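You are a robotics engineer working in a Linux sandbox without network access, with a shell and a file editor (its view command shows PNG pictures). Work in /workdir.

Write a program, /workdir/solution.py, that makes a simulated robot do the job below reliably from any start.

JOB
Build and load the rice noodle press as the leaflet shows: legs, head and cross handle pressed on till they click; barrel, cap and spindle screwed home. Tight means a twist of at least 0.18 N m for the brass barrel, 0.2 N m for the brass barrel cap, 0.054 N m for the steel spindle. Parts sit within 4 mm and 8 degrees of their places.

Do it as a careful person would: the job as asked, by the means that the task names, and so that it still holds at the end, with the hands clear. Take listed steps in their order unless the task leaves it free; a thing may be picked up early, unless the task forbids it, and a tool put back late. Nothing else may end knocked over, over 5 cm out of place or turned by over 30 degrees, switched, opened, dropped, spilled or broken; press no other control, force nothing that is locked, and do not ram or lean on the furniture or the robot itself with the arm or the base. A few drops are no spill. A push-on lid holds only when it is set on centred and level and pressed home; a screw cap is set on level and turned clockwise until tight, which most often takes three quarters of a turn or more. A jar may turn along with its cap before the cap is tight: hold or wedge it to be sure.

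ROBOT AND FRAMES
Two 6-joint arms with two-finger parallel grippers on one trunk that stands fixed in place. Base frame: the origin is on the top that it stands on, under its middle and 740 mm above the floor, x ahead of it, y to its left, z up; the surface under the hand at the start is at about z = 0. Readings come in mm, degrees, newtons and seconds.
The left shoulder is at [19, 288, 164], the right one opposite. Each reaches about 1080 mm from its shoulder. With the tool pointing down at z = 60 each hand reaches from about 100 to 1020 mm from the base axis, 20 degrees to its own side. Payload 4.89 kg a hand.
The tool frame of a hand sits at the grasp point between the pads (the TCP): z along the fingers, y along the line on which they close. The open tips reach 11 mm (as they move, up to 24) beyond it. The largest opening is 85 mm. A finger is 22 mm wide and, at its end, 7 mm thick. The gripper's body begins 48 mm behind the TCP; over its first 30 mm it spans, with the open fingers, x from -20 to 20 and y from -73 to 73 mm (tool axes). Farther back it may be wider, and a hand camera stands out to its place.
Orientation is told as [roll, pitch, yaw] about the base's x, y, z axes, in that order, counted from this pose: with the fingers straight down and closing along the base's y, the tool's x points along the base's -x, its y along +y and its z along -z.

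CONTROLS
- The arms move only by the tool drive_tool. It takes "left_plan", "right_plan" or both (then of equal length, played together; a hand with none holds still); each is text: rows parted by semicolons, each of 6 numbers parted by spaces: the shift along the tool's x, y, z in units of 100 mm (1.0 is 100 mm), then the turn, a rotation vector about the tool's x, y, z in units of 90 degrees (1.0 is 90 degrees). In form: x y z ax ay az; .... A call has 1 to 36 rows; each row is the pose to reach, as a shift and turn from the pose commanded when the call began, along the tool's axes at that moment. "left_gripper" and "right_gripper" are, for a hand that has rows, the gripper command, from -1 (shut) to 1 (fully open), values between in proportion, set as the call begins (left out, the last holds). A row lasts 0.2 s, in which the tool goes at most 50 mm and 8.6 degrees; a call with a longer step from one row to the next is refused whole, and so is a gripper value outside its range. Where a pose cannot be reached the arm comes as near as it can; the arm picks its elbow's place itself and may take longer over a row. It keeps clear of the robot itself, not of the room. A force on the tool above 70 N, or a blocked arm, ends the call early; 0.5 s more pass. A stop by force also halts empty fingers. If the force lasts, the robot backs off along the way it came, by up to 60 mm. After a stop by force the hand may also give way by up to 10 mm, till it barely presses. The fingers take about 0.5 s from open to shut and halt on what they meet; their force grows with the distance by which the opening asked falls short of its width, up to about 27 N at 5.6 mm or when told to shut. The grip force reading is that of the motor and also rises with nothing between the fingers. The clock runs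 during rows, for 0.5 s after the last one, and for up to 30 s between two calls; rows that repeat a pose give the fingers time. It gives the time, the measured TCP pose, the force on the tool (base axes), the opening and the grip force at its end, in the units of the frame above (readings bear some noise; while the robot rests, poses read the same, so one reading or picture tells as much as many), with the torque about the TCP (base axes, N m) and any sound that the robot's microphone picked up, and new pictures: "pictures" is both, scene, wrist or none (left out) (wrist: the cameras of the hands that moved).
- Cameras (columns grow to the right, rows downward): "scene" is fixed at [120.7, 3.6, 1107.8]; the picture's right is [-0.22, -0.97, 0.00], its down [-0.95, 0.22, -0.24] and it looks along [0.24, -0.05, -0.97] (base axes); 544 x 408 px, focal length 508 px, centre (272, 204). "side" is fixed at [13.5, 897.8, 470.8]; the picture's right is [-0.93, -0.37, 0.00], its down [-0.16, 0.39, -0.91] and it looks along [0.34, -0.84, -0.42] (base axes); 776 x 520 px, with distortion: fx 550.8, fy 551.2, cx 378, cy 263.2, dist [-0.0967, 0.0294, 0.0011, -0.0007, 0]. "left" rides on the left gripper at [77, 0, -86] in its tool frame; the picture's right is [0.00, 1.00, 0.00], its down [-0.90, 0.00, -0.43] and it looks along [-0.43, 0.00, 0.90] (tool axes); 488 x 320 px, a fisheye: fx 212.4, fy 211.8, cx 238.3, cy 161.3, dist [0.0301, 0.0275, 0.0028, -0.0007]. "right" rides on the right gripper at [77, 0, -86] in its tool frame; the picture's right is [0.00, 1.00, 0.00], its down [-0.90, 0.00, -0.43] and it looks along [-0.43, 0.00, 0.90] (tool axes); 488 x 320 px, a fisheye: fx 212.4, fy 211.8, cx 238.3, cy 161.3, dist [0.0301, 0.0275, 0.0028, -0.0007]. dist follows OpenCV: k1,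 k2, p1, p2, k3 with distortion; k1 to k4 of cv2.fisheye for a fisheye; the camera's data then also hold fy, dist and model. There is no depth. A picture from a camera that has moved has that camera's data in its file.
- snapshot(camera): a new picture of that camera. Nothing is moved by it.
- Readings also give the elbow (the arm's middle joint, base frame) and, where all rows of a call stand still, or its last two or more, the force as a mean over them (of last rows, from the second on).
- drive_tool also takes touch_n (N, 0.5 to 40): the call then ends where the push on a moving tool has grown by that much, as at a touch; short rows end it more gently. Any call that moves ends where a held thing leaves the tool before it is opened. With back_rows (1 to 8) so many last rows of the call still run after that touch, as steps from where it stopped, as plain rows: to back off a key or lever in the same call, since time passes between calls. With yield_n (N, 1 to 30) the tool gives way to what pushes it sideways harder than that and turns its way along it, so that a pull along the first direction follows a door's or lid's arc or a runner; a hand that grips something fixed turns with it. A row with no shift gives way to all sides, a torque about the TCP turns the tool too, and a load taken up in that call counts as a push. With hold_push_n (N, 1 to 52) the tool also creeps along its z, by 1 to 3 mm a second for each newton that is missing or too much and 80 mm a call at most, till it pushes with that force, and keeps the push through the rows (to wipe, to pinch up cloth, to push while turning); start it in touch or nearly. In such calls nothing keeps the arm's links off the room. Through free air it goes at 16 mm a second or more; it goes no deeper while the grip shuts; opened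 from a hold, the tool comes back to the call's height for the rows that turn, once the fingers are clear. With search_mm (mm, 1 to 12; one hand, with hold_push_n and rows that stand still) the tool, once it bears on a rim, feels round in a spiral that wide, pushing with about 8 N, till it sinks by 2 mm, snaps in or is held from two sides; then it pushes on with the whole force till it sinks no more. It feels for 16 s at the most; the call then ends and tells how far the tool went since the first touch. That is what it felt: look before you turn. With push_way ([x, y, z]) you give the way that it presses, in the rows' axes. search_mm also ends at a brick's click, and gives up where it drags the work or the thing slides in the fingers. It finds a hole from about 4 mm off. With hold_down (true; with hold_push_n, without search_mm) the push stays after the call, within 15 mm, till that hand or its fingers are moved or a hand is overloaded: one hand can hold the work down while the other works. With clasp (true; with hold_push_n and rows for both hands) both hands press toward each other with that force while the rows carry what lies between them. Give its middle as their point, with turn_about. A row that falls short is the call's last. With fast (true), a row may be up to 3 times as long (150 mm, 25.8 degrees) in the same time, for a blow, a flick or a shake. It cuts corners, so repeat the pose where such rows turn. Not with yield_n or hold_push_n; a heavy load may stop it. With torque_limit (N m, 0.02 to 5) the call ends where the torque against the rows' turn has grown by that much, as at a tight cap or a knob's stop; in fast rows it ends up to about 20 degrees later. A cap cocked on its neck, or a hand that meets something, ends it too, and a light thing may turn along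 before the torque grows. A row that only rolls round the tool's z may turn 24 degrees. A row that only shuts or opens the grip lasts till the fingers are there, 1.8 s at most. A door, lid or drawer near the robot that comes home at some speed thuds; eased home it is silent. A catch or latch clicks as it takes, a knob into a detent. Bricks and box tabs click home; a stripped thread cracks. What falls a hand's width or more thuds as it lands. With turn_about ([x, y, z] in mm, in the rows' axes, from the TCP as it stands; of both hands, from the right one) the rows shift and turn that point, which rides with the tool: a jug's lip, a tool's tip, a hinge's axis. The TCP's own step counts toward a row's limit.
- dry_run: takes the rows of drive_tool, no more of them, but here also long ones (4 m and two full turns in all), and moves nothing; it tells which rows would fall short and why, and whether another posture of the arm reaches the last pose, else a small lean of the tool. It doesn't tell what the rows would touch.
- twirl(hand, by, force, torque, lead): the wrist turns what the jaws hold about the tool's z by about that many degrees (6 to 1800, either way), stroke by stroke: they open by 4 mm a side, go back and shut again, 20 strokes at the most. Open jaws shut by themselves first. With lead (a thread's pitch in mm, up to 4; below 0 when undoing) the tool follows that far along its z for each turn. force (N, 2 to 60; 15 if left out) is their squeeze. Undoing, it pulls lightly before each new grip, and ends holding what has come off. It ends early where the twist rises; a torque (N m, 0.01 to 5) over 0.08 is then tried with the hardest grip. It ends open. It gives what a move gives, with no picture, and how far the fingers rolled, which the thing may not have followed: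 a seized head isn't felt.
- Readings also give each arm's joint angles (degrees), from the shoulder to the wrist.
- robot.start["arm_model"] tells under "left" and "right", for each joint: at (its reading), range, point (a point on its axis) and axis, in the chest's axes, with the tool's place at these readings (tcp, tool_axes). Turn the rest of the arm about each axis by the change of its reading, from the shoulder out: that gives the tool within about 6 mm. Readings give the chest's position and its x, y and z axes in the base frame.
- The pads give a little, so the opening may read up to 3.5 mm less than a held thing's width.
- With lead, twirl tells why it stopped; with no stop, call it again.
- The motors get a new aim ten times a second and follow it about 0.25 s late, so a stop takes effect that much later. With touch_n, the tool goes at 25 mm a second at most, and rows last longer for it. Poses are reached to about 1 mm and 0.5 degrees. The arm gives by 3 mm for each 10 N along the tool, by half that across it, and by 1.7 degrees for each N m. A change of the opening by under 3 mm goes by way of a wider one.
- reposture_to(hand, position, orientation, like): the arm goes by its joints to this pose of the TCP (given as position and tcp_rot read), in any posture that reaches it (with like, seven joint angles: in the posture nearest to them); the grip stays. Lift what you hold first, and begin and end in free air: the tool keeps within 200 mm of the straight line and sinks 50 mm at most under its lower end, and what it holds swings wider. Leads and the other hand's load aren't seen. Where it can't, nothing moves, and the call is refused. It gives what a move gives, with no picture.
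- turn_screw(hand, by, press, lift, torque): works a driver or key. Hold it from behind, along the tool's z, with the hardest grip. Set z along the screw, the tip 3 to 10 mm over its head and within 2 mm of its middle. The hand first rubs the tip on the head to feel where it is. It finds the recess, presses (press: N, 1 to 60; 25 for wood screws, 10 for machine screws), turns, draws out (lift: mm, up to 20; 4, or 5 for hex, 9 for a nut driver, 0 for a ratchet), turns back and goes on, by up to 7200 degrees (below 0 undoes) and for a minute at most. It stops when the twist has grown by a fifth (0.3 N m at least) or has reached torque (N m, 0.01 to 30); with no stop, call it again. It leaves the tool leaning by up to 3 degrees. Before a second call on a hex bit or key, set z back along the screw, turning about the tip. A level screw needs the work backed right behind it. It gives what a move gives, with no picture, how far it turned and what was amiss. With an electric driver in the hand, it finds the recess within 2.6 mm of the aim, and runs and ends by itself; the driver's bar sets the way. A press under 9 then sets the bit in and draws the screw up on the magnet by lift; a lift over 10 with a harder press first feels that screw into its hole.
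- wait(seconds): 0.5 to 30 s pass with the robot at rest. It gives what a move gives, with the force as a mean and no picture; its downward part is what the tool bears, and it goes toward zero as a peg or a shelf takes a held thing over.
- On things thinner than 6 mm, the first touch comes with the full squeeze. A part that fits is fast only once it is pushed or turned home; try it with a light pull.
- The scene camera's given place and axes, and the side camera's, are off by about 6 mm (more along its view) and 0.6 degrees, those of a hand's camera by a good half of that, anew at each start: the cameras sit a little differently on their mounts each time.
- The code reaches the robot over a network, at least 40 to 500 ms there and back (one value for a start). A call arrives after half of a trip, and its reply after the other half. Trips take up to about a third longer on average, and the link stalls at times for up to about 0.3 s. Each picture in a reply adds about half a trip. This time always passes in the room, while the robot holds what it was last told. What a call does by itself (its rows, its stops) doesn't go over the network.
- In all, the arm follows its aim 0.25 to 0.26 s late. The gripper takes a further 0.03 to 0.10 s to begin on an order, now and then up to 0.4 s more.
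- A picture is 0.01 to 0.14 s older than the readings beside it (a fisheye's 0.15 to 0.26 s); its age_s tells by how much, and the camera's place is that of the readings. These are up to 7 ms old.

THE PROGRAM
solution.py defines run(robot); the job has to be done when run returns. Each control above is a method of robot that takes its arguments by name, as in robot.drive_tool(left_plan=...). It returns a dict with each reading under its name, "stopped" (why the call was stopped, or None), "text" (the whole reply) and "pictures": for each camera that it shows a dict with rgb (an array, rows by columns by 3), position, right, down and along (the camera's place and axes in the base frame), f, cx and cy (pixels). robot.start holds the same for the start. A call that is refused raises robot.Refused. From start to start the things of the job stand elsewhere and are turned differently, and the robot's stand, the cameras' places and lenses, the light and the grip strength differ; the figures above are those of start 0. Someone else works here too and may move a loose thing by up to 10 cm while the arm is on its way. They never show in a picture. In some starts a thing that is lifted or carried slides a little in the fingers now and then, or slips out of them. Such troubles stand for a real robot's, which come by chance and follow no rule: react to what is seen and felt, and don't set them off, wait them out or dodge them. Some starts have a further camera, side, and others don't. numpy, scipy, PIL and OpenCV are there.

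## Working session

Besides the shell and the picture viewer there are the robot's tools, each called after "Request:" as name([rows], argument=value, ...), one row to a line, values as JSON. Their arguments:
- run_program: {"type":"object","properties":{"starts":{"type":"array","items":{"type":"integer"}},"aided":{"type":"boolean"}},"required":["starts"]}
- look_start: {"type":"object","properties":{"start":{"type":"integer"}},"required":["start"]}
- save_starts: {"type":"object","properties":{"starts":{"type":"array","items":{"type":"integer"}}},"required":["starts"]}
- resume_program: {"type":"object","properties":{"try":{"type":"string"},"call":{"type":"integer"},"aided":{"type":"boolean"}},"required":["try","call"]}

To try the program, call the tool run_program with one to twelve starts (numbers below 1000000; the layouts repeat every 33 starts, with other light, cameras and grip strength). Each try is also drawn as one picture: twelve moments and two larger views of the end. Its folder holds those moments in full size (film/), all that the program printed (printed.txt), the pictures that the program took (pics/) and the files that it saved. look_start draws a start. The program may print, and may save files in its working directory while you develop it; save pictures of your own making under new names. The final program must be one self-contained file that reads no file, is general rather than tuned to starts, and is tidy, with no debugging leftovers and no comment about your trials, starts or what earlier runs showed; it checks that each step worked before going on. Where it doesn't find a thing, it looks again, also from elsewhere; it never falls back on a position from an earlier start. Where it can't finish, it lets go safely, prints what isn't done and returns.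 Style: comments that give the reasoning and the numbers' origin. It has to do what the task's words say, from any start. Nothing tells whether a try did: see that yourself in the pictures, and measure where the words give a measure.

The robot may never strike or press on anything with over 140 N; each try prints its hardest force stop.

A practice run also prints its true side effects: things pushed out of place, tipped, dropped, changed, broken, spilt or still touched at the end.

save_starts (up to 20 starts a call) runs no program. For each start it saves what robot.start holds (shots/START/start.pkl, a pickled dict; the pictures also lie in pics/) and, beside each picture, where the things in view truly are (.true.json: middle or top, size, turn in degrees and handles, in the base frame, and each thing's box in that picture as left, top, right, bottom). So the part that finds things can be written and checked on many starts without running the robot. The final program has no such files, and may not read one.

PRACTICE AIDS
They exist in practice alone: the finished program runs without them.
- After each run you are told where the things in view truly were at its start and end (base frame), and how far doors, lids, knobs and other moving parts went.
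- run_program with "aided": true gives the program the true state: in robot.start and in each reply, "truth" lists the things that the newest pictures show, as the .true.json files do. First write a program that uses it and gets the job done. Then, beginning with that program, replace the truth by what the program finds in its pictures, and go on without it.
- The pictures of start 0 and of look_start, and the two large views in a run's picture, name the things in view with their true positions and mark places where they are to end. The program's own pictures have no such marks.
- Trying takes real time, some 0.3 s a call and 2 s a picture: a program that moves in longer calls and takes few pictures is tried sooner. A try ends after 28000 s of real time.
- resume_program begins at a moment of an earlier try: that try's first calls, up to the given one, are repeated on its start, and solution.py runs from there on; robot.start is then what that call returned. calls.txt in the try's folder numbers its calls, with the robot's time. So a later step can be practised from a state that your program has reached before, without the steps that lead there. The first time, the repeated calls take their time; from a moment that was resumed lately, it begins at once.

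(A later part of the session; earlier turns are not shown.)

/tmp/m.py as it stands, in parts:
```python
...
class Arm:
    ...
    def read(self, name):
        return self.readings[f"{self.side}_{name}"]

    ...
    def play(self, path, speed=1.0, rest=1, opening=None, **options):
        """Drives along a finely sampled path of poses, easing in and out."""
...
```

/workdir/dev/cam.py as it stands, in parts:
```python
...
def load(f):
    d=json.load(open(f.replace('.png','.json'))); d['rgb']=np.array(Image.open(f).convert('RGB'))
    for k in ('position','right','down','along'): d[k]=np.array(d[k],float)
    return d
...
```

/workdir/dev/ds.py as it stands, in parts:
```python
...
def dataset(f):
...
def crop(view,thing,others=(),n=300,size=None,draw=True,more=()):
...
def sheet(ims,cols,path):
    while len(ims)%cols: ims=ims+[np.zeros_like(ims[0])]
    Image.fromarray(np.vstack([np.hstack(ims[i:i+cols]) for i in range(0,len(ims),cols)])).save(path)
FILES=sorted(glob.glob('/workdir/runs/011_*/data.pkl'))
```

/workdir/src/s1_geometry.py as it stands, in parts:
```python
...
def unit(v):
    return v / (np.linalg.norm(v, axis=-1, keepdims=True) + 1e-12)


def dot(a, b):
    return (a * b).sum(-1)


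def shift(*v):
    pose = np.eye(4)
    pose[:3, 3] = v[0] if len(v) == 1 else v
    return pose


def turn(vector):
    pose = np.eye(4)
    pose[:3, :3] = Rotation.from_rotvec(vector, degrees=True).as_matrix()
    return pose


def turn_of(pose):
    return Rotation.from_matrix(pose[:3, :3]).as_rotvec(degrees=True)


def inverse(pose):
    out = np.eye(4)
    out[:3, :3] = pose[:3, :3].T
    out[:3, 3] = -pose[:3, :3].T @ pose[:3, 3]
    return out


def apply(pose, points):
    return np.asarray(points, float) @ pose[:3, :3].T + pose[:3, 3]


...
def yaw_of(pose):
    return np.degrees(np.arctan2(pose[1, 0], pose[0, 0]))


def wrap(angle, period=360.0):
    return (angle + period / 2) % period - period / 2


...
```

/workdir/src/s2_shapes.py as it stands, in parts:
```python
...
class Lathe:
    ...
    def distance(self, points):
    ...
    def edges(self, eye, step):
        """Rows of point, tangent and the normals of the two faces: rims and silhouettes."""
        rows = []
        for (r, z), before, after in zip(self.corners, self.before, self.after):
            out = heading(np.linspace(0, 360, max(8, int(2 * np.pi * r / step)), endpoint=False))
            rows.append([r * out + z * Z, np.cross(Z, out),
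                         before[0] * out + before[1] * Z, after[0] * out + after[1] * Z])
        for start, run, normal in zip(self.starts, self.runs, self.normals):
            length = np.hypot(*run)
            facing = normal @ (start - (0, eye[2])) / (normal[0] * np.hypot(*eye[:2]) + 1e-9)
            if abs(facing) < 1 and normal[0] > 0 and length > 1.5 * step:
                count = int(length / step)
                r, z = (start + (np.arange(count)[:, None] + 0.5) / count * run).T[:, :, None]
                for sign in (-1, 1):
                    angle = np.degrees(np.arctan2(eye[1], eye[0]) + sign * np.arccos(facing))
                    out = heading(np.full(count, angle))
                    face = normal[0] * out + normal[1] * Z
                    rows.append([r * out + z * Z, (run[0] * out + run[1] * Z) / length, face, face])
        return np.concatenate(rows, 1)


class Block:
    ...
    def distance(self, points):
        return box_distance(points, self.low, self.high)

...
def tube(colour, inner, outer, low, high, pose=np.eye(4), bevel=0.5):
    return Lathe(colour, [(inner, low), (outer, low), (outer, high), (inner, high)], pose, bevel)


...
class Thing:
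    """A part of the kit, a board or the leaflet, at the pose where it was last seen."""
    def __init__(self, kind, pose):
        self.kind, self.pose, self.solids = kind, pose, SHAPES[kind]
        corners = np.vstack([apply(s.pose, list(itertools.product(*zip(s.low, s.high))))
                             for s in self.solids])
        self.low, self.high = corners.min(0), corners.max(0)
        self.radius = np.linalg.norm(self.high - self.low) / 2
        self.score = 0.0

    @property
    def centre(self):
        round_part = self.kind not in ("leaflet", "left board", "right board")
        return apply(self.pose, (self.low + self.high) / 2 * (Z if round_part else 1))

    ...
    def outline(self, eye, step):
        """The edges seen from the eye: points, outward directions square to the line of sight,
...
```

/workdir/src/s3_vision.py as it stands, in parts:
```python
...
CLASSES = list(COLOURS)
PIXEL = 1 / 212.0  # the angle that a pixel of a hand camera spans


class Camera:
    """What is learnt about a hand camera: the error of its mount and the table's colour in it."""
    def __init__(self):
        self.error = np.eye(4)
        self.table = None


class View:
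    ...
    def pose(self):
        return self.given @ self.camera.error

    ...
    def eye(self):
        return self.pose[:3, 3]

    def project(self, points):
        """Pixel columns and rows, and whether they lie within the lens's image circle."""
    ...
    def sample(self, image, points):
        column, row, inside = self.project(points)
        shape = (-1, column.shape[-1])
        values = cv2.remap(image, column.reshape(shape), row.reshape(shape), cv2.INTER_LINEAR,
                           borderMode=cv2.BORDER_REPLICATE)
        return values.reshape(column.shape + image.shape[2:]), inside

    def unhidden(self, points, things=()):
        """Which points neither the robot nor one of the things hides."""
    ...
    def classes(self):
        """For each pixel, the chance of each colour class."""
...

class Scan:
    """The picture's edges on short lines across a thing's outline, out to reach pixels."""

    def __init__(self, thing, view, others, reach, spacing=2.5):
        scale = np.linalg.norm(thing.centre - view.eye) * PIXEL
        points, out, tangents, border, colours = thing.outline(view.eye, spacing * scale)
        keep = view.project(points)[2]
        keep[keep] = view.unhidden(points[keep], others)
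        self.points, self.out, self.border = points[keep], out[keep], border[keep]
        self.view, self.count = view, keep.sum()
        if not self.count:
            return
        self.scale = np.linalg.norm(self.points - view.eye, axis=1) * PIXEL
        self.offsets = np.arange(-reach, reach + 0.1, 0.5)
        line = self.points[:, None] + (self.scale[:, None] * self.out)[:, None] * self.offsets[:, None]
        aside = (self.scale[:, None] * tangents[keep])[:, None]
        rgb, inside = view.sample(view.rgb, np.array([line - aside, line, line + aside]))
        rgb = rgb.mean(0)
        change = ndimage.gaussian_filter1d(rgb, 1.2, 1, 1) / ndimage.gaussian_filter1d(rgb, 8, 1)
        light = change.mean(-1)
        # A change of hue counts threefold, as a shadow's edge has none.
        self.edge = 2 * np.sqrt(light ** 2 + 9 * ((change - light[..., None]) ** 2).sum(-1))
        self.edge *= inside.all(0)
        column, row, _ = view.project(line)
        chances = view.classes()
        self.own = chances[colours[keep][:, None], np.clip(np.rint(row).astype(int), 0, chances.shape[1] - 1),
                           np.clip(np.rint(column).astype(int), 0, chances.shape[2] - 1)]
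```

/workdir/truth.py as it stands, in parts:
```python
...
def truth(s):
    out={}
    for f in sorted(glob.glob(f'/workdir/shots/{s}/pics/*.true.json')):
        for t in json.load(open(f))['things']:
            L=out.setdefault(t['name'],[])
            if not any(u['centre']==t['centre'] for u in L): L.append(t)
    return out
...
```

View /tmp/a.png

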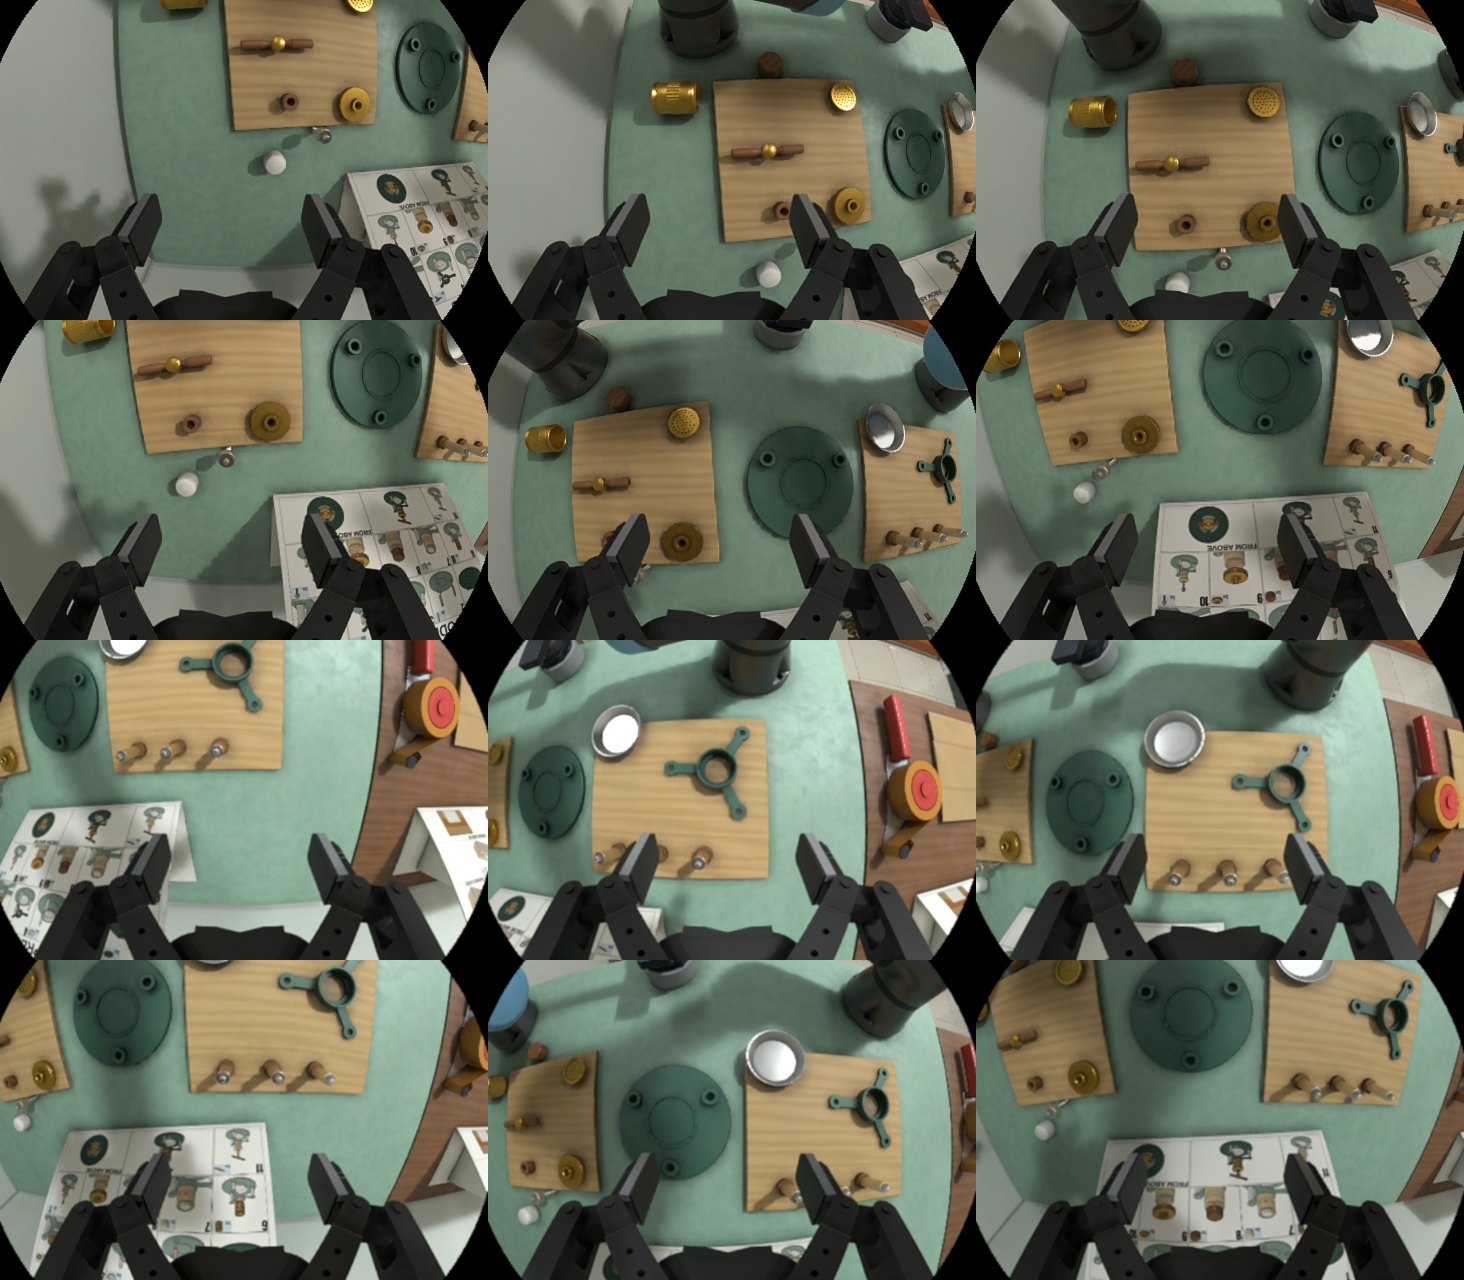

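```bash
cd /workdir && python3 - <<'E'
s=open('src/s2_shapes.py').read()
s=s.replace("rows.append([r * out + z * Z, np.cross(Z, out),","rows.append([r * out + z * Z, np.cross(out, Z),")
open('src/s2_shapes.py','w').write(s)
s=open('src/s3_vision.py').read()
s=s[:s.index('class Scan:')]
s+='''class Scan:
    """How likely an edge is, on short lines across a thing's outline, out to reach pixels."""

    def __init__(self, thing, view, others, reach):
        scale = np.linalg.norm(thing.centre - view.eye) * PIXEL
        points, out, tangents, border, colours = thing.outline(
            view.eye, max(2.5 * scale, thing.radius / 25))
        keep = view.project(points)[2]
        keep[keep] = view.unhidden(points[keep], others)
        self.points, self.out, self.border = points[keep], out[keep], border[keep]
        self.thing, self.view, self.count, self.share = thing, view, keep.sum(), keep.mean()
        if not self.count:
            return
        self.scale = np.linalg.norm(self.points - view.eye, axis=1) * PIXEL
        self.offsets = np.arange(-reach, reach + 0.1, 0.5)
        across = self.scale[:, None] * self.out
        line = self.points[:, None] + across[:, None] * self.offsets[:, None]
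        aside = (self.scale[:, None] * tangents[keep])[:, None]
        rgb, inside = view.sample(view.rgb, np.array([line - aside, line, line + aside]))
        rgb = rgb.mean(0)
        change = ndimage.gaussian_filter1d(rgb, 1.0, 1, 1) / ndimage.gaussian_filter1d(rgb, 8, 1)
        light = change.mean(-1)
        # A change of hue counts threefold, as a shadow's edge has none.
        edge = 2 * np.sqrt(light ** 2 + 9 * ((change - light[..., None]) ** 2).sum(-1)) + 1e-6
        crest = (edge / ndimage.maximum_filter1d(edge, 5, 1)) ** 12
        column, row, _ = view.project(line)
        own = ndimage.map_coordinates(view.classes(), np.broadcast_arrays(
            colours[keep][:, None], row, column), order=1, mode="nearest")
        self.contrast = ndimage.correlate1d(own, np.r_[[0.25] * 4, 0, 0, 0, [-0.25] * 4], 1)
        tint = np.where(self.border[:, None], 0.4 + 0.6 * np.clip(self.contrast, 0, 1), 0.6)
        self.odds = inside.all(0) * crest * tint * edge ** 2 / (edge ** 2 + FAINT_EDGE ** 2)

    def slopes(self, pivot):
        """How many pixels each line's edge moves for a mm of shift or a degree of turn."""
        turning = np.radians(np.cross(self.points - pivot, self.out))
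        return np.hstack([self.out, turning]) / self.scale[:, None]

    def evidence(self, blur):
        """The log odds that the edge lies at each offset rather than anywhere on its line."""
        odds = ndimage.gaussian_filter1d(self.odds, 2 * blur, 1) + 0.03
        return np.log(odds / odds.mean(1, keepdims=True)) \\
            + 0.5 * self.border[:, None] * self.contrast


def scans_of(thing, views, others, reach):
    near = [other for other in others if other is not thing
            and np.linalg.norm(other.centre - thing.centre) < other.radius + thing.radius + 80]
    scans = [Scan(thing, view, near, reach) for view in views]
    return [scan for scan in scans if scan.count > 5]


def moved(pose, pivot, step):
    return shift(pivot + step[:3]) @ turn(step[3:]) @ shift(-pivot) @ pose


def rate(thing, views, others=()):
    """Sets the thing's score: the mean evidence along its outline, and its weight: their sum."""
    values = [scan.evidence(0.6)[:, len(scan.offsets) // 2] for scan in scans_of(thing, views, others, 7)]
    values = np.concatenate(values + [np.zeros(10)])
    thing.score, thing.weight = values.mean(), values.sum()
    return thing.score


def slide(thing, views, others, steps, reach=12):
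    """Moves the thing by the one of the steps (shift, turn) that the pictures bear out best."""
    total = np.zeros(len(steps))
    for scan in scans_of(thing, views, others, reach):
        evidence = np.pad(scan.evidence(1.0), ((0, 0), (1, 1)))
        places = np.rint(2 * (scan.slopes(thing.centre) @ steps.T + reach) + 1).astype(int)
        total += np.take_along_axis(evidence, np.clip(places, 0, evidence.shape[1] - 1), 1).sum(0)
    thing.pose = moved(thing.pose, thing.centre, steps[total.argmax()])


def adjust(things, views, others=(), cameras=(), blurs=(2.0, 1.0, 0.6)):
    """Least squares on the edges for the things' poses and the cameras' mounts. Each line's edge
    is the mean of its odds under a bell that narrows from round to round. A thing's play, the
    spreads of its six freedoms as columns, says how far it may stray from where it began."""
    bodies = [*things, *cameras]
    begun = [body.error if body in cameras else body.pose for body in bodies]
    for blur in blurs:
        scans = [scan for thing in things
                 for scan in scans_of(thing, views, [*things, *others], 2 + 2.5 * blur)]
        if not scans:
            return
        slopes = np.zeros((sum(scan.count for scan in scans), len(bodies), 6))
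        for scan, end in zip(scans, np.cumsum([scan.count for scan in scans])):
            rows, view = slice(end - scan.count, end), scan.view
            slopes[rows, bodies.index(scan.thing)] = scan.slopes(scan.thing.centre)
            if view.camera in cameras:
                slopes[rows, bodies.index(view.camera)] = \\
                    -scan.slopes(view.eye) @ np.kron(np.eye(2), view.pose[:3, :3])
        slopes = slopes.reshape(len(slopes), -1)
        odds, offsets = np.vstack([scan.odds for scan in scans]), scans[0].offsets
        strayed, spread = [], np.zeros((6 * len(bodies),) * 2)
        for k, (body, first) in enumerate(zip(bodies, begun)):
            if body in cameras:
                strayed += [*body.error[:3, 3], *turn_of(body.error)]
            else:
                change = body.pose @ inverse(first)
                strayed += [*body.centre - apply(inverse(change), body.centre), *turn_of(change)]
            spread[6 * k:6 * k + 6, 6 * k:6 * k + 6] = body.play @ body.play.T + 1e-6 * np.eye(6)
        stiffness, step = np.linalg.inv(spread), np.zeros(6 * len(bodies))
        for width in np.geomspace(blur, 0.6 * blur + 0.15, 8):
            near = odds * np.exp(-0.5 * ((offsets - (slopes @ step)[:, None]) / width) ** 2)
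            found = near.sum(1) + 1e-9
            weighted = slopes.T * (found / (found + 0.3)) / EDGE_NOISE ** 2
            step = np.linalg.solve(weighted @ slopes + stiffness,
                                   weighted @ (near @ offsets / found) - stiffness @ strayed)
        for body, part in zip(bodies, step.reshape(-1, 6)):
            if body in cameras:
                body.error = body.error @ shift(part[:3]) @ turn(part[3:])
            else:
                body.pose = moved(body.pose, body.centre, part)
'''
s=s.replace('''PIXEL = 1 / 212.0  # the angle that a pixel of a hand camera spans
''','''PIXEL = 1 / 212.0  # the angle that a pixel of a hand camera spans
FAINT_EDGE = 0.06  # relative change per pixel; the wood's grain and the noise give half of it
EDGE_NOISE = 1.5  # pixels; well over one edge's scatter, as neighbouring lines err alike
''').replace('''        self.table = None
''','''        self.play = np.diag([4, 4, 4, 0.4, 0.4, 0.4])
        self.table = None
''')
open('src/s3_vision.py','w').write(s)
s=open('src/s2_shapes.py').read()
s=s.replace("        self.score = 0.0\n","        self.score = self.weight = 0.0\n        self.play = np.diag([20, 20, 0.3, 0.3, 0.3, 20])\n")
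open('src/s2_shapes.py','w').write(s)
E
cat > /tmp/a.py <<'E'
exec(open('/workdir/dev/ds.py').read())
np.set_printoptions(precision=2,suppress=True,linewidth=150)
for f in FILES:
    views,cams,things=dataset(f)
    big=[t for t in things if t.kind in('base','left board','right board')]
    rest=[t for t in things if t not in big and t.truth['tilt']<3]
    vs=[v for v in views if v.tag in('survey','calib')]
    t0=time.time(); P0=[t.pose for t in big]
    adjust(big,vs,rest,list(cams.values()),(4,3,2,1,0.6))
    print(f[-20:-9],'%.1fs'%(time.time()-t0),[np.r_[c.error[:3,3],turn_of(c.error)] for c in cams.values()])
    print('   ',[(t.kind,(t.pose-P)[:3,3],round(wrap(yaw_of(t.pose)-yaw_of(P)),1),round(rate(t,vs,things),2)) for t,P in zip(big,P0)])
E
python3 /tmp/a.py 2>&1 | sed 's/np.float64//g; s/array//g'
```

```text
011_start34 9.9s [([ 0.53,  1.8 , -6.56,  0.13,  0.02,  0.  ]), ([-0.86,  0.49, -3.21, -0.12,  0.07,  0.23])]
    [('base', ([ 0.44, -0.03, -0.5 ]), (-0.2), (0.63)), ('right board', ([ 0.67, -0.74, -0.31]), (0.0), (1.28)), ('left board', ([ 0.93, -0.01, -0.37]), (0.3), (1.21))]
011_start40 9.4s [([-2.64, -0.24, -4.26, -0.01,  0.19, -0.  ]), ([-0.44, -2.38, -4.32,  0.2 ,  0.5 ,  0.24])]
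    [('base', ([ 0.62, -0.35, -0.54]), (0.3), (0.65)), ('left board', ([ 0.68,  0.55, -0.3 ]), (0.1), (1.28)), ('right board', ([ 0.84, -0.72, -0.31]), (0.1), (1.32))]
011_start41 11.0s [([-0.18,  1.71, -4.36, -0.25, -0.13,  0.09]), ([ 4.73,  1.86, -0.51,  0.02,  0.08, -0.03])]
    [('base', ([-0.04, -0.46, -0.46]), (0.4), (0.65)), ('left board', ([-0.07,  0.35, -0.24]), (-0.0), (1.21)), ('right board', ([-0.05, -0.91, -0.28]), (0.2), (1.26))]
011_start44 10.6s [([ 3.29,  2.24, -1.88, -0.36,  0.05, -0.17]), ([ 2.85,  0.02, -0.36,  0.22,  0.04, -0.18])]
    [('base', ([-0.49, -1.03, -0.34]), (0.2), (0.66)), ('right board', ([-0.16, -1.42, -0.12]), (0.0), (1.22)), ('left board', ([-0.29,  0.01, -0.28]), (-0.3), (1.18))]
011_start49 9.9s [([ 0.09,  0.92, -6.82, -0.23,  0.43,  0.11]), ([ 4.27,  0.57,  6.17,  0.02,  0.12, -0.17])]
    [('base', ([ 0.08,  0.71, -0.55]), (0.4), (0.68)), ('right board', ([-0.46,  0.41, -0.27]), (0.0), (1.27)), ('left board', ([-0.01,  0.34, -0.27]), (0.0), (1.23))]
011_start53 8.9s [([ 0.46,  2.02, -2.25, -0.1 , -0.16, -0.15]), ([ 3.98,  0.79, -8.78,  0.06, -0.11, -0.31])]
    [('base', ([-0.18, -0.58, -0.43]), (-0.1), (0.67)), ('left board', ([ 0.19, -0.  , -0.27]), (0.0), (1.34)), ('right board', ([ 0.44, -0.59, -0.27]), (-0.3), (1.46))]
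011_start55 7.2s [([ 2.24, -0.78,  2.35, -0.14,  0.09, -0.27]), ([-3.34, -0.19, -0.52,  0.05, -0.22,  0.14])]
    [('base', ([ 0.08,  0.7 , -0.56]), (-0.3), (0.62)), ('right board', ([ 0.36, -0.18, -0.31]), (-0.5), (1.19)), ('left board', ([ 0.45,  0.49, -0.27]), (-0.0), (1.21))]
011_start57 8.3s [([-0.65,  3.9 ,  1.97,  0.02, -0.14,  0.19]), ([-0.44,  2.87, -0.11,  0.43,  0.12,  0.1 ])]
    [('base', ([-0.27, -0.46, -0.57]), (0.0), (0.7)), ('left board', ([ 0.12,  0.18, -0.29]), (0.2), (1.22)), ('right board', ([ 0.28, -1.24, -0.13]), (0.1), (1.3))]
```

```bash
cd /workdir && cat >> dev/ds.py <<'E'
np.set_printoptions(precision=2,suppress=True,linewidth=150,legacy='1.25')
def calibrated(f,redo=False):
    views,cams,things=dataset(f); c='/tmp/cal_'+f.split('/')[-2]+'.pkl'
    if redo or not os.path.exists(c):
        big=[t for t in things if t.kind in('base','left board','right board')]
        rest=[t for t in things if t not in big and t.truth['tilt']<1 and t.kind!='leaflet']
        vs=[v for v in views if v.tag in('survey','calib')]
        adjust(big,vs,rest,list(cams.values()),(4,2,1,0.6))
        for t in rest: adjust([t],close(views,t,5),big+rest)
        pickle.dump(([t.pose for t in things],[x.error for x in cams.values()]),open(c,'wb'))
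    P,E=pickle.load(open(c,'rb'))
    for t,p in zip(things,P): t.pose=p
    for x,e in zip(cams.values(),E): x.error=e
    return views,cams,things
def close(views,t,n):
    vs=[v for v in views if v.project(t.centre[None])[2][0] and v.unhidden(t.centre[None])[0]]
    return sorted(vs,key=lambda v:np.linalg.norm(v.eye-t.centre))[:n]
E
cat > /tmp/a.py <<'E'
exec(open('/workdir/dev/ds.py').read())
ims=[]
D=[calibrated(FILES[k]) for k in (0,1,5)]
for kind in sys.argv[1:]:
  for views,cams,things in D:
    t=[t for t in things if t.kind==kind.replace('_',' ')][0]
    v=close(views,t,2)[0]
    ims+=[crop(v,t,things,260,draw=False,size=1.7*t.radius),crop(v,t,[o for o in things if o is not t],260,size=1.7*t.radius)]
sheet(ims,6,'/tmp/a.png')
E
time python3 /tmp/a.py base head leg dish spindle
```

```text
real	0m39.779s
user	0m49.652s
sys	0m1.665s
```

View /tmp/a.png

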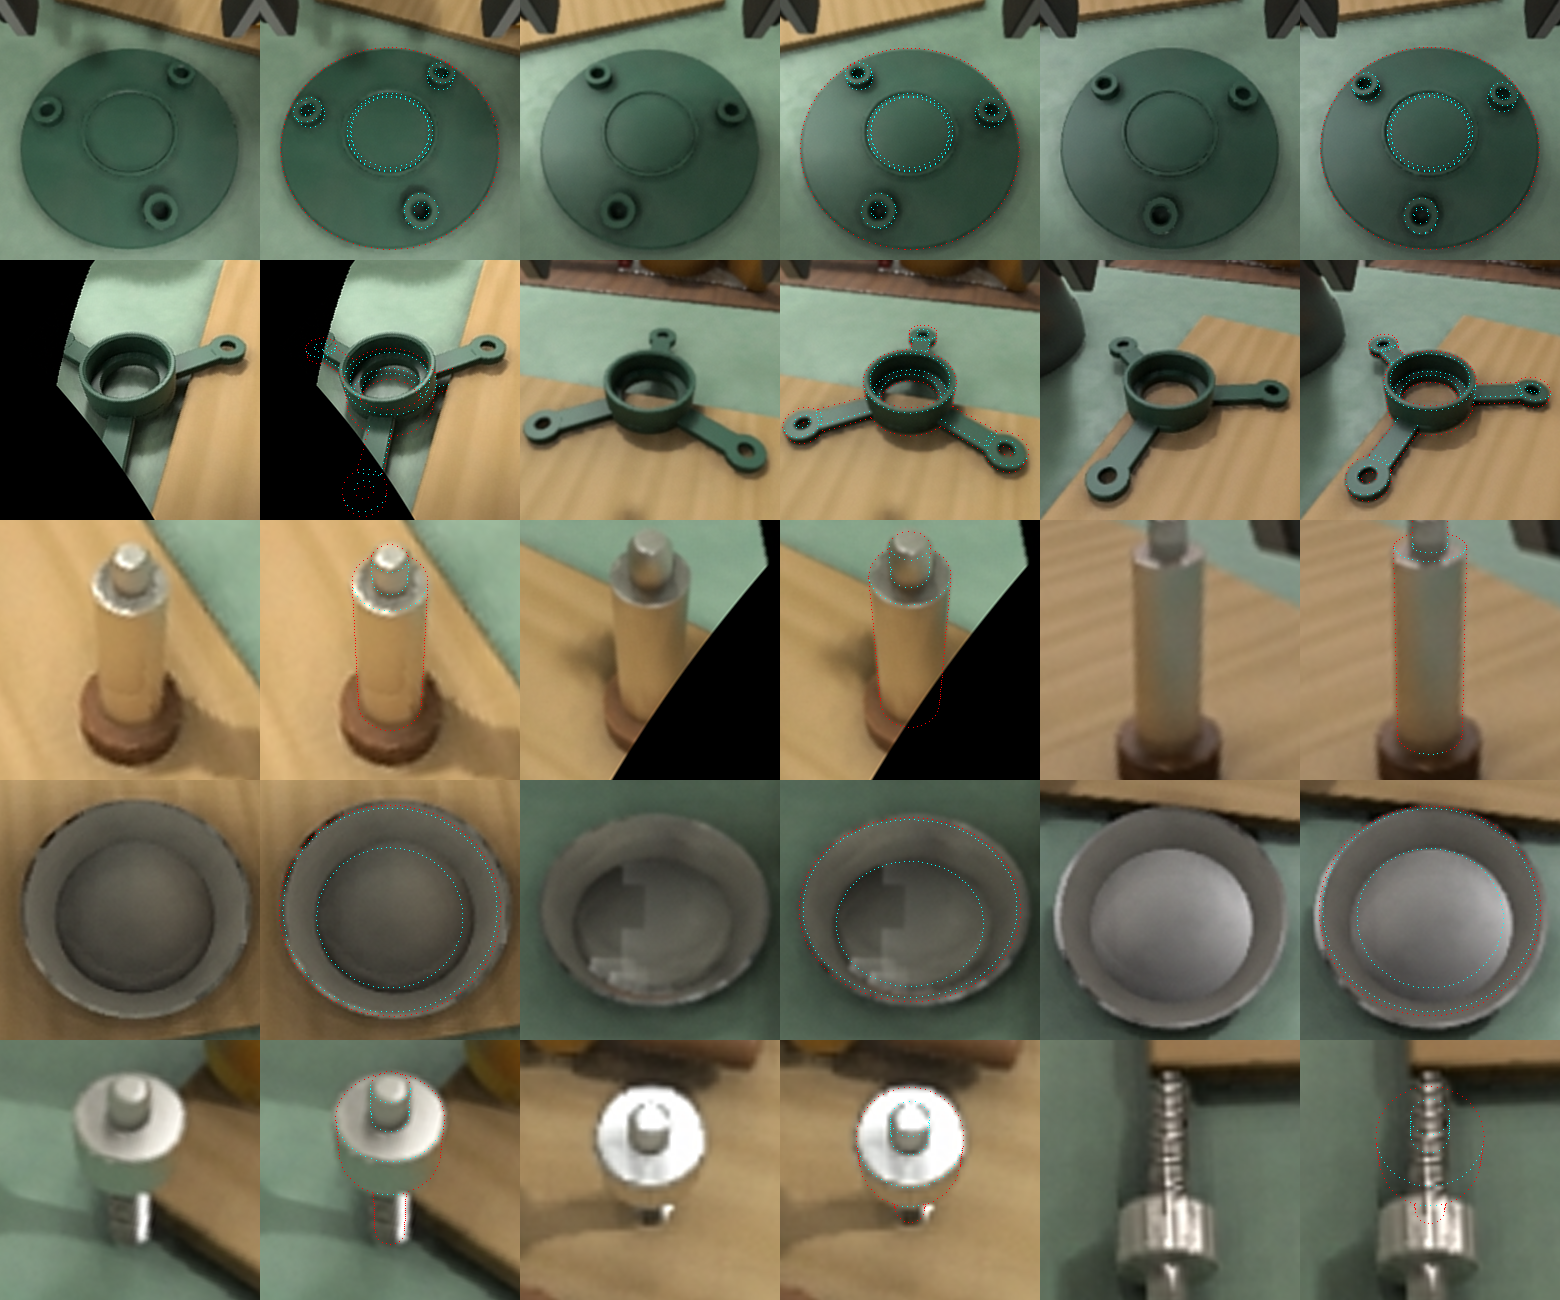

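```bash
cd /workdir && cat > dev/dims.py <<'E'
exec(open('/workdir/dev/ds.py').read())
# per-corner least squares of shape dims (poses and cameras held)
acc={}
def add(t,vs,things):
    for sc in scans_of(t,vs,things,4):
        w=sc.odds*np.exp(-.5*(sc.offsets/1.6)**2); f=w.sum(1)+1e-9; off=w@sc.offsets/f*sc.scale; wt=f/(f+.3)/sc.scale**2
        loc=apply(inverse(t.pose),sc.points); out=sc.out@t.pose[:3,:3]
        si=np.argmin([np.abs(s.distance(apply(s.back,loc))) for s in t.solids],0)
        for k,s in enumerate(t.solids):
            m=si==k
            if not m.any(): continue
            p=apply(s.back,loc[m]); o=out[m]@s.pose[:3,:3]
            key=(t.kind,type(s).__name__,tuple(np.r_[s.low,s.high].round(1)))
            if isinstance(s,Block):
                J=np.hstack([o*(np.abs(p-s.low)<.8),o*(np.abs(p-s.high)<.8)]); names=['lx','ly','lz','hx','hy','hz']
            else:
                fl=np.c_[np.hypot(p[:,0],p[:,1]),p[:,2]]; rad=dot(unit(p*[1,1,0]),o)
                d=fl[:,None]-s.starts; sh=np.clip(dot(d,s.runs)/dot(s.runs,s.runs),0,1); j=np.linalg.norm(d-sh[...,None]*s.runs,axis=-1).argmin(1); sh=sh[np.arange(len(j)),j]
                C=s.corners; W=np.zeros((len(j),len(C)))
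                for a,b in ((s.starts[j],1-sh),((s.starts+s.runs)[j],sh)): W+=(np.abs(a[:,None]-C).sum(-1)<1e-6)*b[:,None]
                J=np.dstack([W*rad[:,None],W*o[:,2:]]).reshape(len(j),-1); names=C
                if t.kind=='right board' or t.kind=='left board': J=np.c_[J,o[:,:2]]
            A=acc.setdefault(key,[0,0,names]); A[0]+=(J.T*wt[m])@J; A[1]+=(J.T*wt[m])@off[m]
for f in FILES:
    views,cams,things=calibrated(f,'redo' in sys.argv)
    for t in things:
        if t.truth['tilt']<1 and t.kind!='leaflet': add(t,close(views,t,8),things)
for key,(A,b,names) in sorted(acc.items()):
    C=np.linalg.inv(A+np.eye(len(b))*3); x=C@b; sd=np.sqrt(np.diag(C))
    g=lambda i:('%+.1f'%x[i] if sd[i]<.3 else '?')
    if key[1]=='Block': print(key[0],key[2],[n+g(i) for i,n in enumerate(names)])
    else: print(key[0],' '.join('(%g%s,%g%s)'%(c[0],g(2*i),c[1],g(2*i+1)) for i,c in enumerate(names)),x[2*len(names):] if len(x)>2*len(names) else '')
E
time python3 dev/dims.py
```

```text
barrel (21.5-0.0,0?) (25.2-0.3,0+0.1) (25.2-0.2,68-0.1) (21.5+0.5,68+0.1) 
base (94-0.2,0?) (94+0.1,10-0.6) (37+0.5,10-0.2) (37+0.6,12-0.1) (34+0.8,12+0.6) (34+0.7,10+0.8) 
base (5.5+0.8,10-1.2) (12-0.2,10-0.0) (12+0.2,21+0.0) (5.5+0.5,21-0.1) 
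cap (26?,0?) (30-0.4,0+0.4) (30+0.1,13-0.3) (11-0.1,13-0.0) (11-0.0,22-0.1) (5+0.4,22-0.3) (5+0.3,9?) (26?,9?) 
disc (25-0.1,0-0.1) (25+0.2,6-0.4) (21-0.1,6+0.0) (21+0.0,4+0.3) 
dish (33-0.6,0?) (45.5+0.6,18+0.5) (43.5+1.0,18+0.7) (32+0.9,2-0.0) 
dough (18.2-0.2,0+1.0) (18.2-0.1,34-0.2) 
handle (4.5?,0?) (11-0.4,0-0.8) (11-0.1,16-0.5) (4.5?,10?) 
handle (4.5-0.1,10?) (4.5+0.1,17?) (6.5+0.2,22?) (6.5-0.0,55-0.3) 
head (29.0, -7.0, 3.0, 63.0, 7.0, 10.0) ['lx?', 'ly-0.7', 'lz+1.0', 'hx+1.3', 'hy+0.7', 'hz-1.4']
head (21-0.1,0+0.6) (30.3-0.7,0+0.4) (30.3-0.7,23-0.1) (26+0.5,23+0.5) (26+0.5,7-0.1) (21-0.8,7+0.1) 
head (5+0.3,3?) (12-0.6,3-0.1) (12-0.3,10-1.4) (5-0.3,10-0.2) 
left board (-130.0, -150.0, 0.0, 130.0, 150.0, 12.0) ['lx-0.2', 'ly-0.7', 'lz+2.5', 'hx+0.3', 'hy-0.0', 'hz-0.7']
left board (5?,12?) (12+0.3,12-0.0) (12+0.3,24+0.1) (5?,24?) [-0.11 -0.03]
leg (4.5?,0?) (4.5?,10?) (8.5+0.2,10+0.7) (8.5-0.3,64-0.7) (4+0.3,64-0.1) (4-0.1,72+0.2) 
piston (20.3-0.3,0+0.2) (20.3+0.0,26-0.3) 
right board (-130.0, -130.0, 0.0, 130.0, 130.0, 12.0) ['lx+0.1', 'ly+0.5', 'lz+2.2', 'hx+0.1', 'hy+0.7', 'hz-0.4']
right board (15?,12?) (15?,20?) [-0.01  0.03]
right board (5?,12?) (12+0.1,12?) (12-0.0,34-0.0) (5+0.1,34-0.2) [-0.2   0.12]
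right board (4?,12?) (4?,19?) [-0.08 -0.14]
spindle (4+0.1,0+0.8) (4+0.5,40?) (11.4-0.2,40-0.4) (11.4+0.1,54+0.3) (4+0.1,54+0.4) (4-0.1,64-0.1) 
real	1m26.968s
user	1m54.050s
sys	0m1.166s
```

```bash
cd /workdir && python3 /tmp/a.py barrel cap disc handle right_board
```

```text
(no output)
```

View /tmp/a.png

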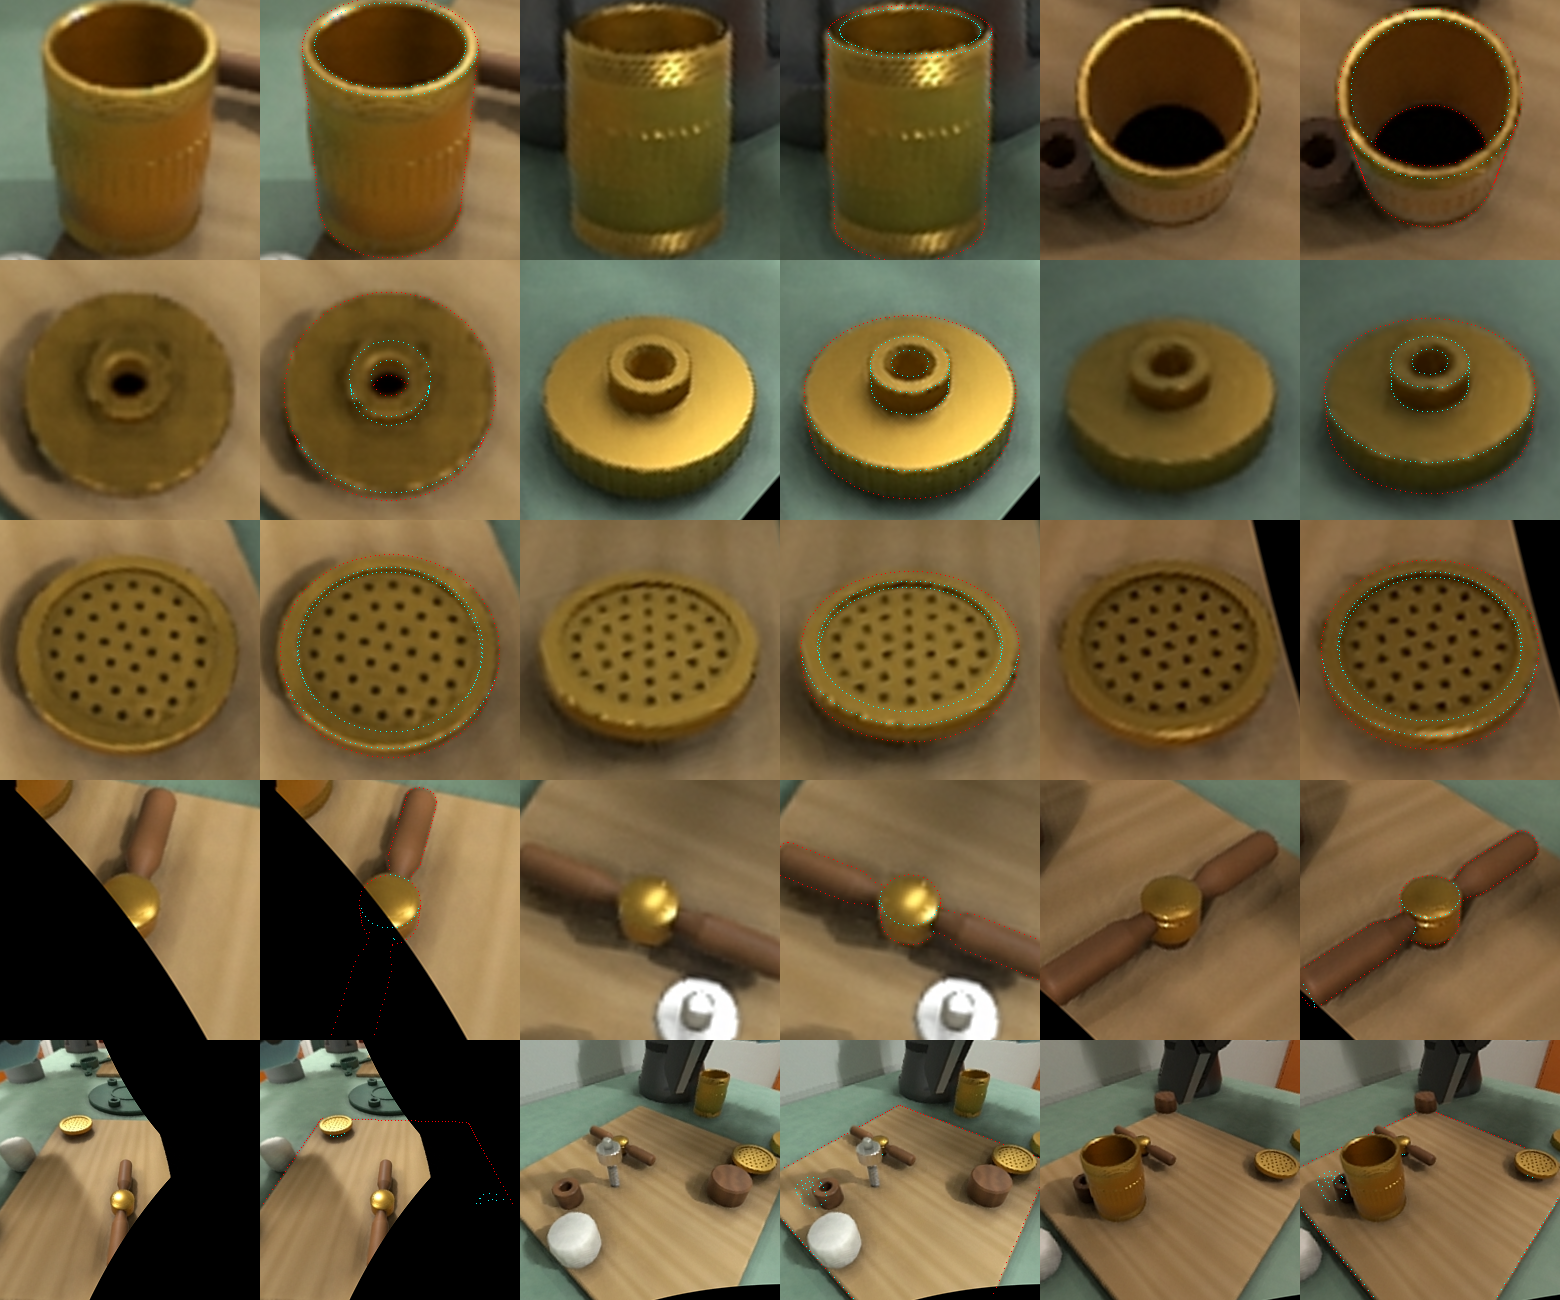

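```bash
cd /workdir && cat > /tmp/b.py <<'E'
exec(open('/workdir/dev/ds.py').read())
for f in FILES:
    views,cams,things=calibrated(f)
    b=[t for t in things if t.kind=='right board'][0]; oth=[t for t in things if t is not b and t.truth['tilt']<1]
    best=[]
    for h in (20,24,28,34):
        SHAPES['h']=[tube('brown',5,12,12,h)]
        t=Thing('h',b.pose@shift(90,-42,0)); vs=close(views,t,8)
        st=np.array([[x,y,0,0,0,0] for x in range(-12,13,2) for y in range(-12,13,2)],float)
        slide(t,vs,oth,st); adjust([t],vs,oth); best.append((round(rate(t,vs,oth),2),h,(inverse(b.pose)@t.pose)[:3,3]))
    print(sorted(best,key=lambda x:-x[0])[:2],[(t.kind,(inverse(b.pose)@t.pose)[:3,3]) for t in things if t.kind in('disc','handle')])
    b=[t for t in things if t.kind=='left board'][0];print('    ',[(inverse(b.pose)@t.pose)[:3,3] for t in things if t.kind in('leg',)])
E
python3 /tmp/b.py | sed 's/array//g'
```

```text
[(0.96, 34, ([ 85.31, -39.37,   0.25])), (0.36, 24, ([ 85.63, -39.64,   0.11]))] [('disc', ([-89.7 ,  90.66,  20.06])), ('handle', ([ -4.55, -54.31,  19.2 ]))]
     [([89.56, 49.75, 14.58]), ([ 90.3 , -20.05,  14.16]), ([ 89.55, -90.41,  13.94])]
[(0.86, 34, ([ 84.93, -39.25,   0.16])), (0.4, 28, ([ 85.12, -39.19,   0.06]))] [('disc', ([-90.05,  90.78,  20.54])), ('handle', ([ -5.11, -53.84,  19.31]))]
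     [([89.81, 48.86, 14.26]), ([ 90.03, -20.78,  14.05]), ([ 89.91, -90.77,  13.8 ])]
[(0.89, 34, ([ 84.58, -39.41,   0.35])), (0.31, 28, ([ 84.76, -39.3 ,   0.15]))] [('disc', ([-90.63,  90.58,  20.38])), ('handle', ([ -5.18, -53.86,  19.46]))]
     [([90.42, 49.16, 14.45]), ([ 90.54, -20.62,  14.16]), ([ 90.57, -90.7 ,  13.85])]
[(0.93, 34, ([ 84.77, -39.69,   0.17])), (0.43, 28, ([ 85.26, -40.63,   0.06]))] [('disc', ([-89.42,  90.53,  20.15])), ('handle', ([ -4.71, -54.21,  19.26]))]
     [([90.61, 49.83, 14.55]), ([ 90.73, -19.62,  14.12]), ([ 90.2 , -90.26,  13.91])]
[(0.98, 34, ([ 84.66, -38.93,   0.26])), (0.38, 28, ([ 84.93, -38.84,   0.12]))] [('disc', ([-90.46,  90.62,  19.84])), ('handle', ([ -5.18, -54.13,  19.14]))]
     [([90.11, 49.32, 14.29]), ([ 90.14, -20.6 ,  14.05]), ([ 90.02, -90.51,  13.87])]
[(0.61, 34, ([ 85.08, -40.03,   0.17])), (0.15, 28, ([ 85.43, -40.08,   0.06]))] [('disc', ([-90.24,  90.24,  20.22])), ('handle', ([ -4.82, -53.7 ,  19.2 ]))]
     [([89.83, 49.16, 14.34]), ([ 89.87, -21.34,  14.22]), ([ 89.65, -90.69,  13.95])]
[(0.89, 34, ([ 85.33, -38.94,   0.1 ])), (0.39, 28, ([ 85.92, -38.95,   0.06]))] [('disc', ([-90.06,  90.54,  20.19])), ('handle', ([ -4.61, -54.15,  18.98]))]
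     [([89.89, 49.86, 14.28]), ([ 89.78, -20.72,  14.1 ]), ([ 89.72, -90.77,  13.76])]
[(0.86, 34, ([ 85.21, -39.09,   0.2 ])), (0.38, 28, ([ 85.56, -39.06,   0.01]))] [('disc', ([-89.34,  91.18,  20.41])), ('handle', ([ -4.66, -53.51,  18.9 ]))]
     [([90.02, 49.48, 14.53]), ([ 90.39, -20.51,  14.15]), ([ 90.23, -90.26,  13.79])]
```

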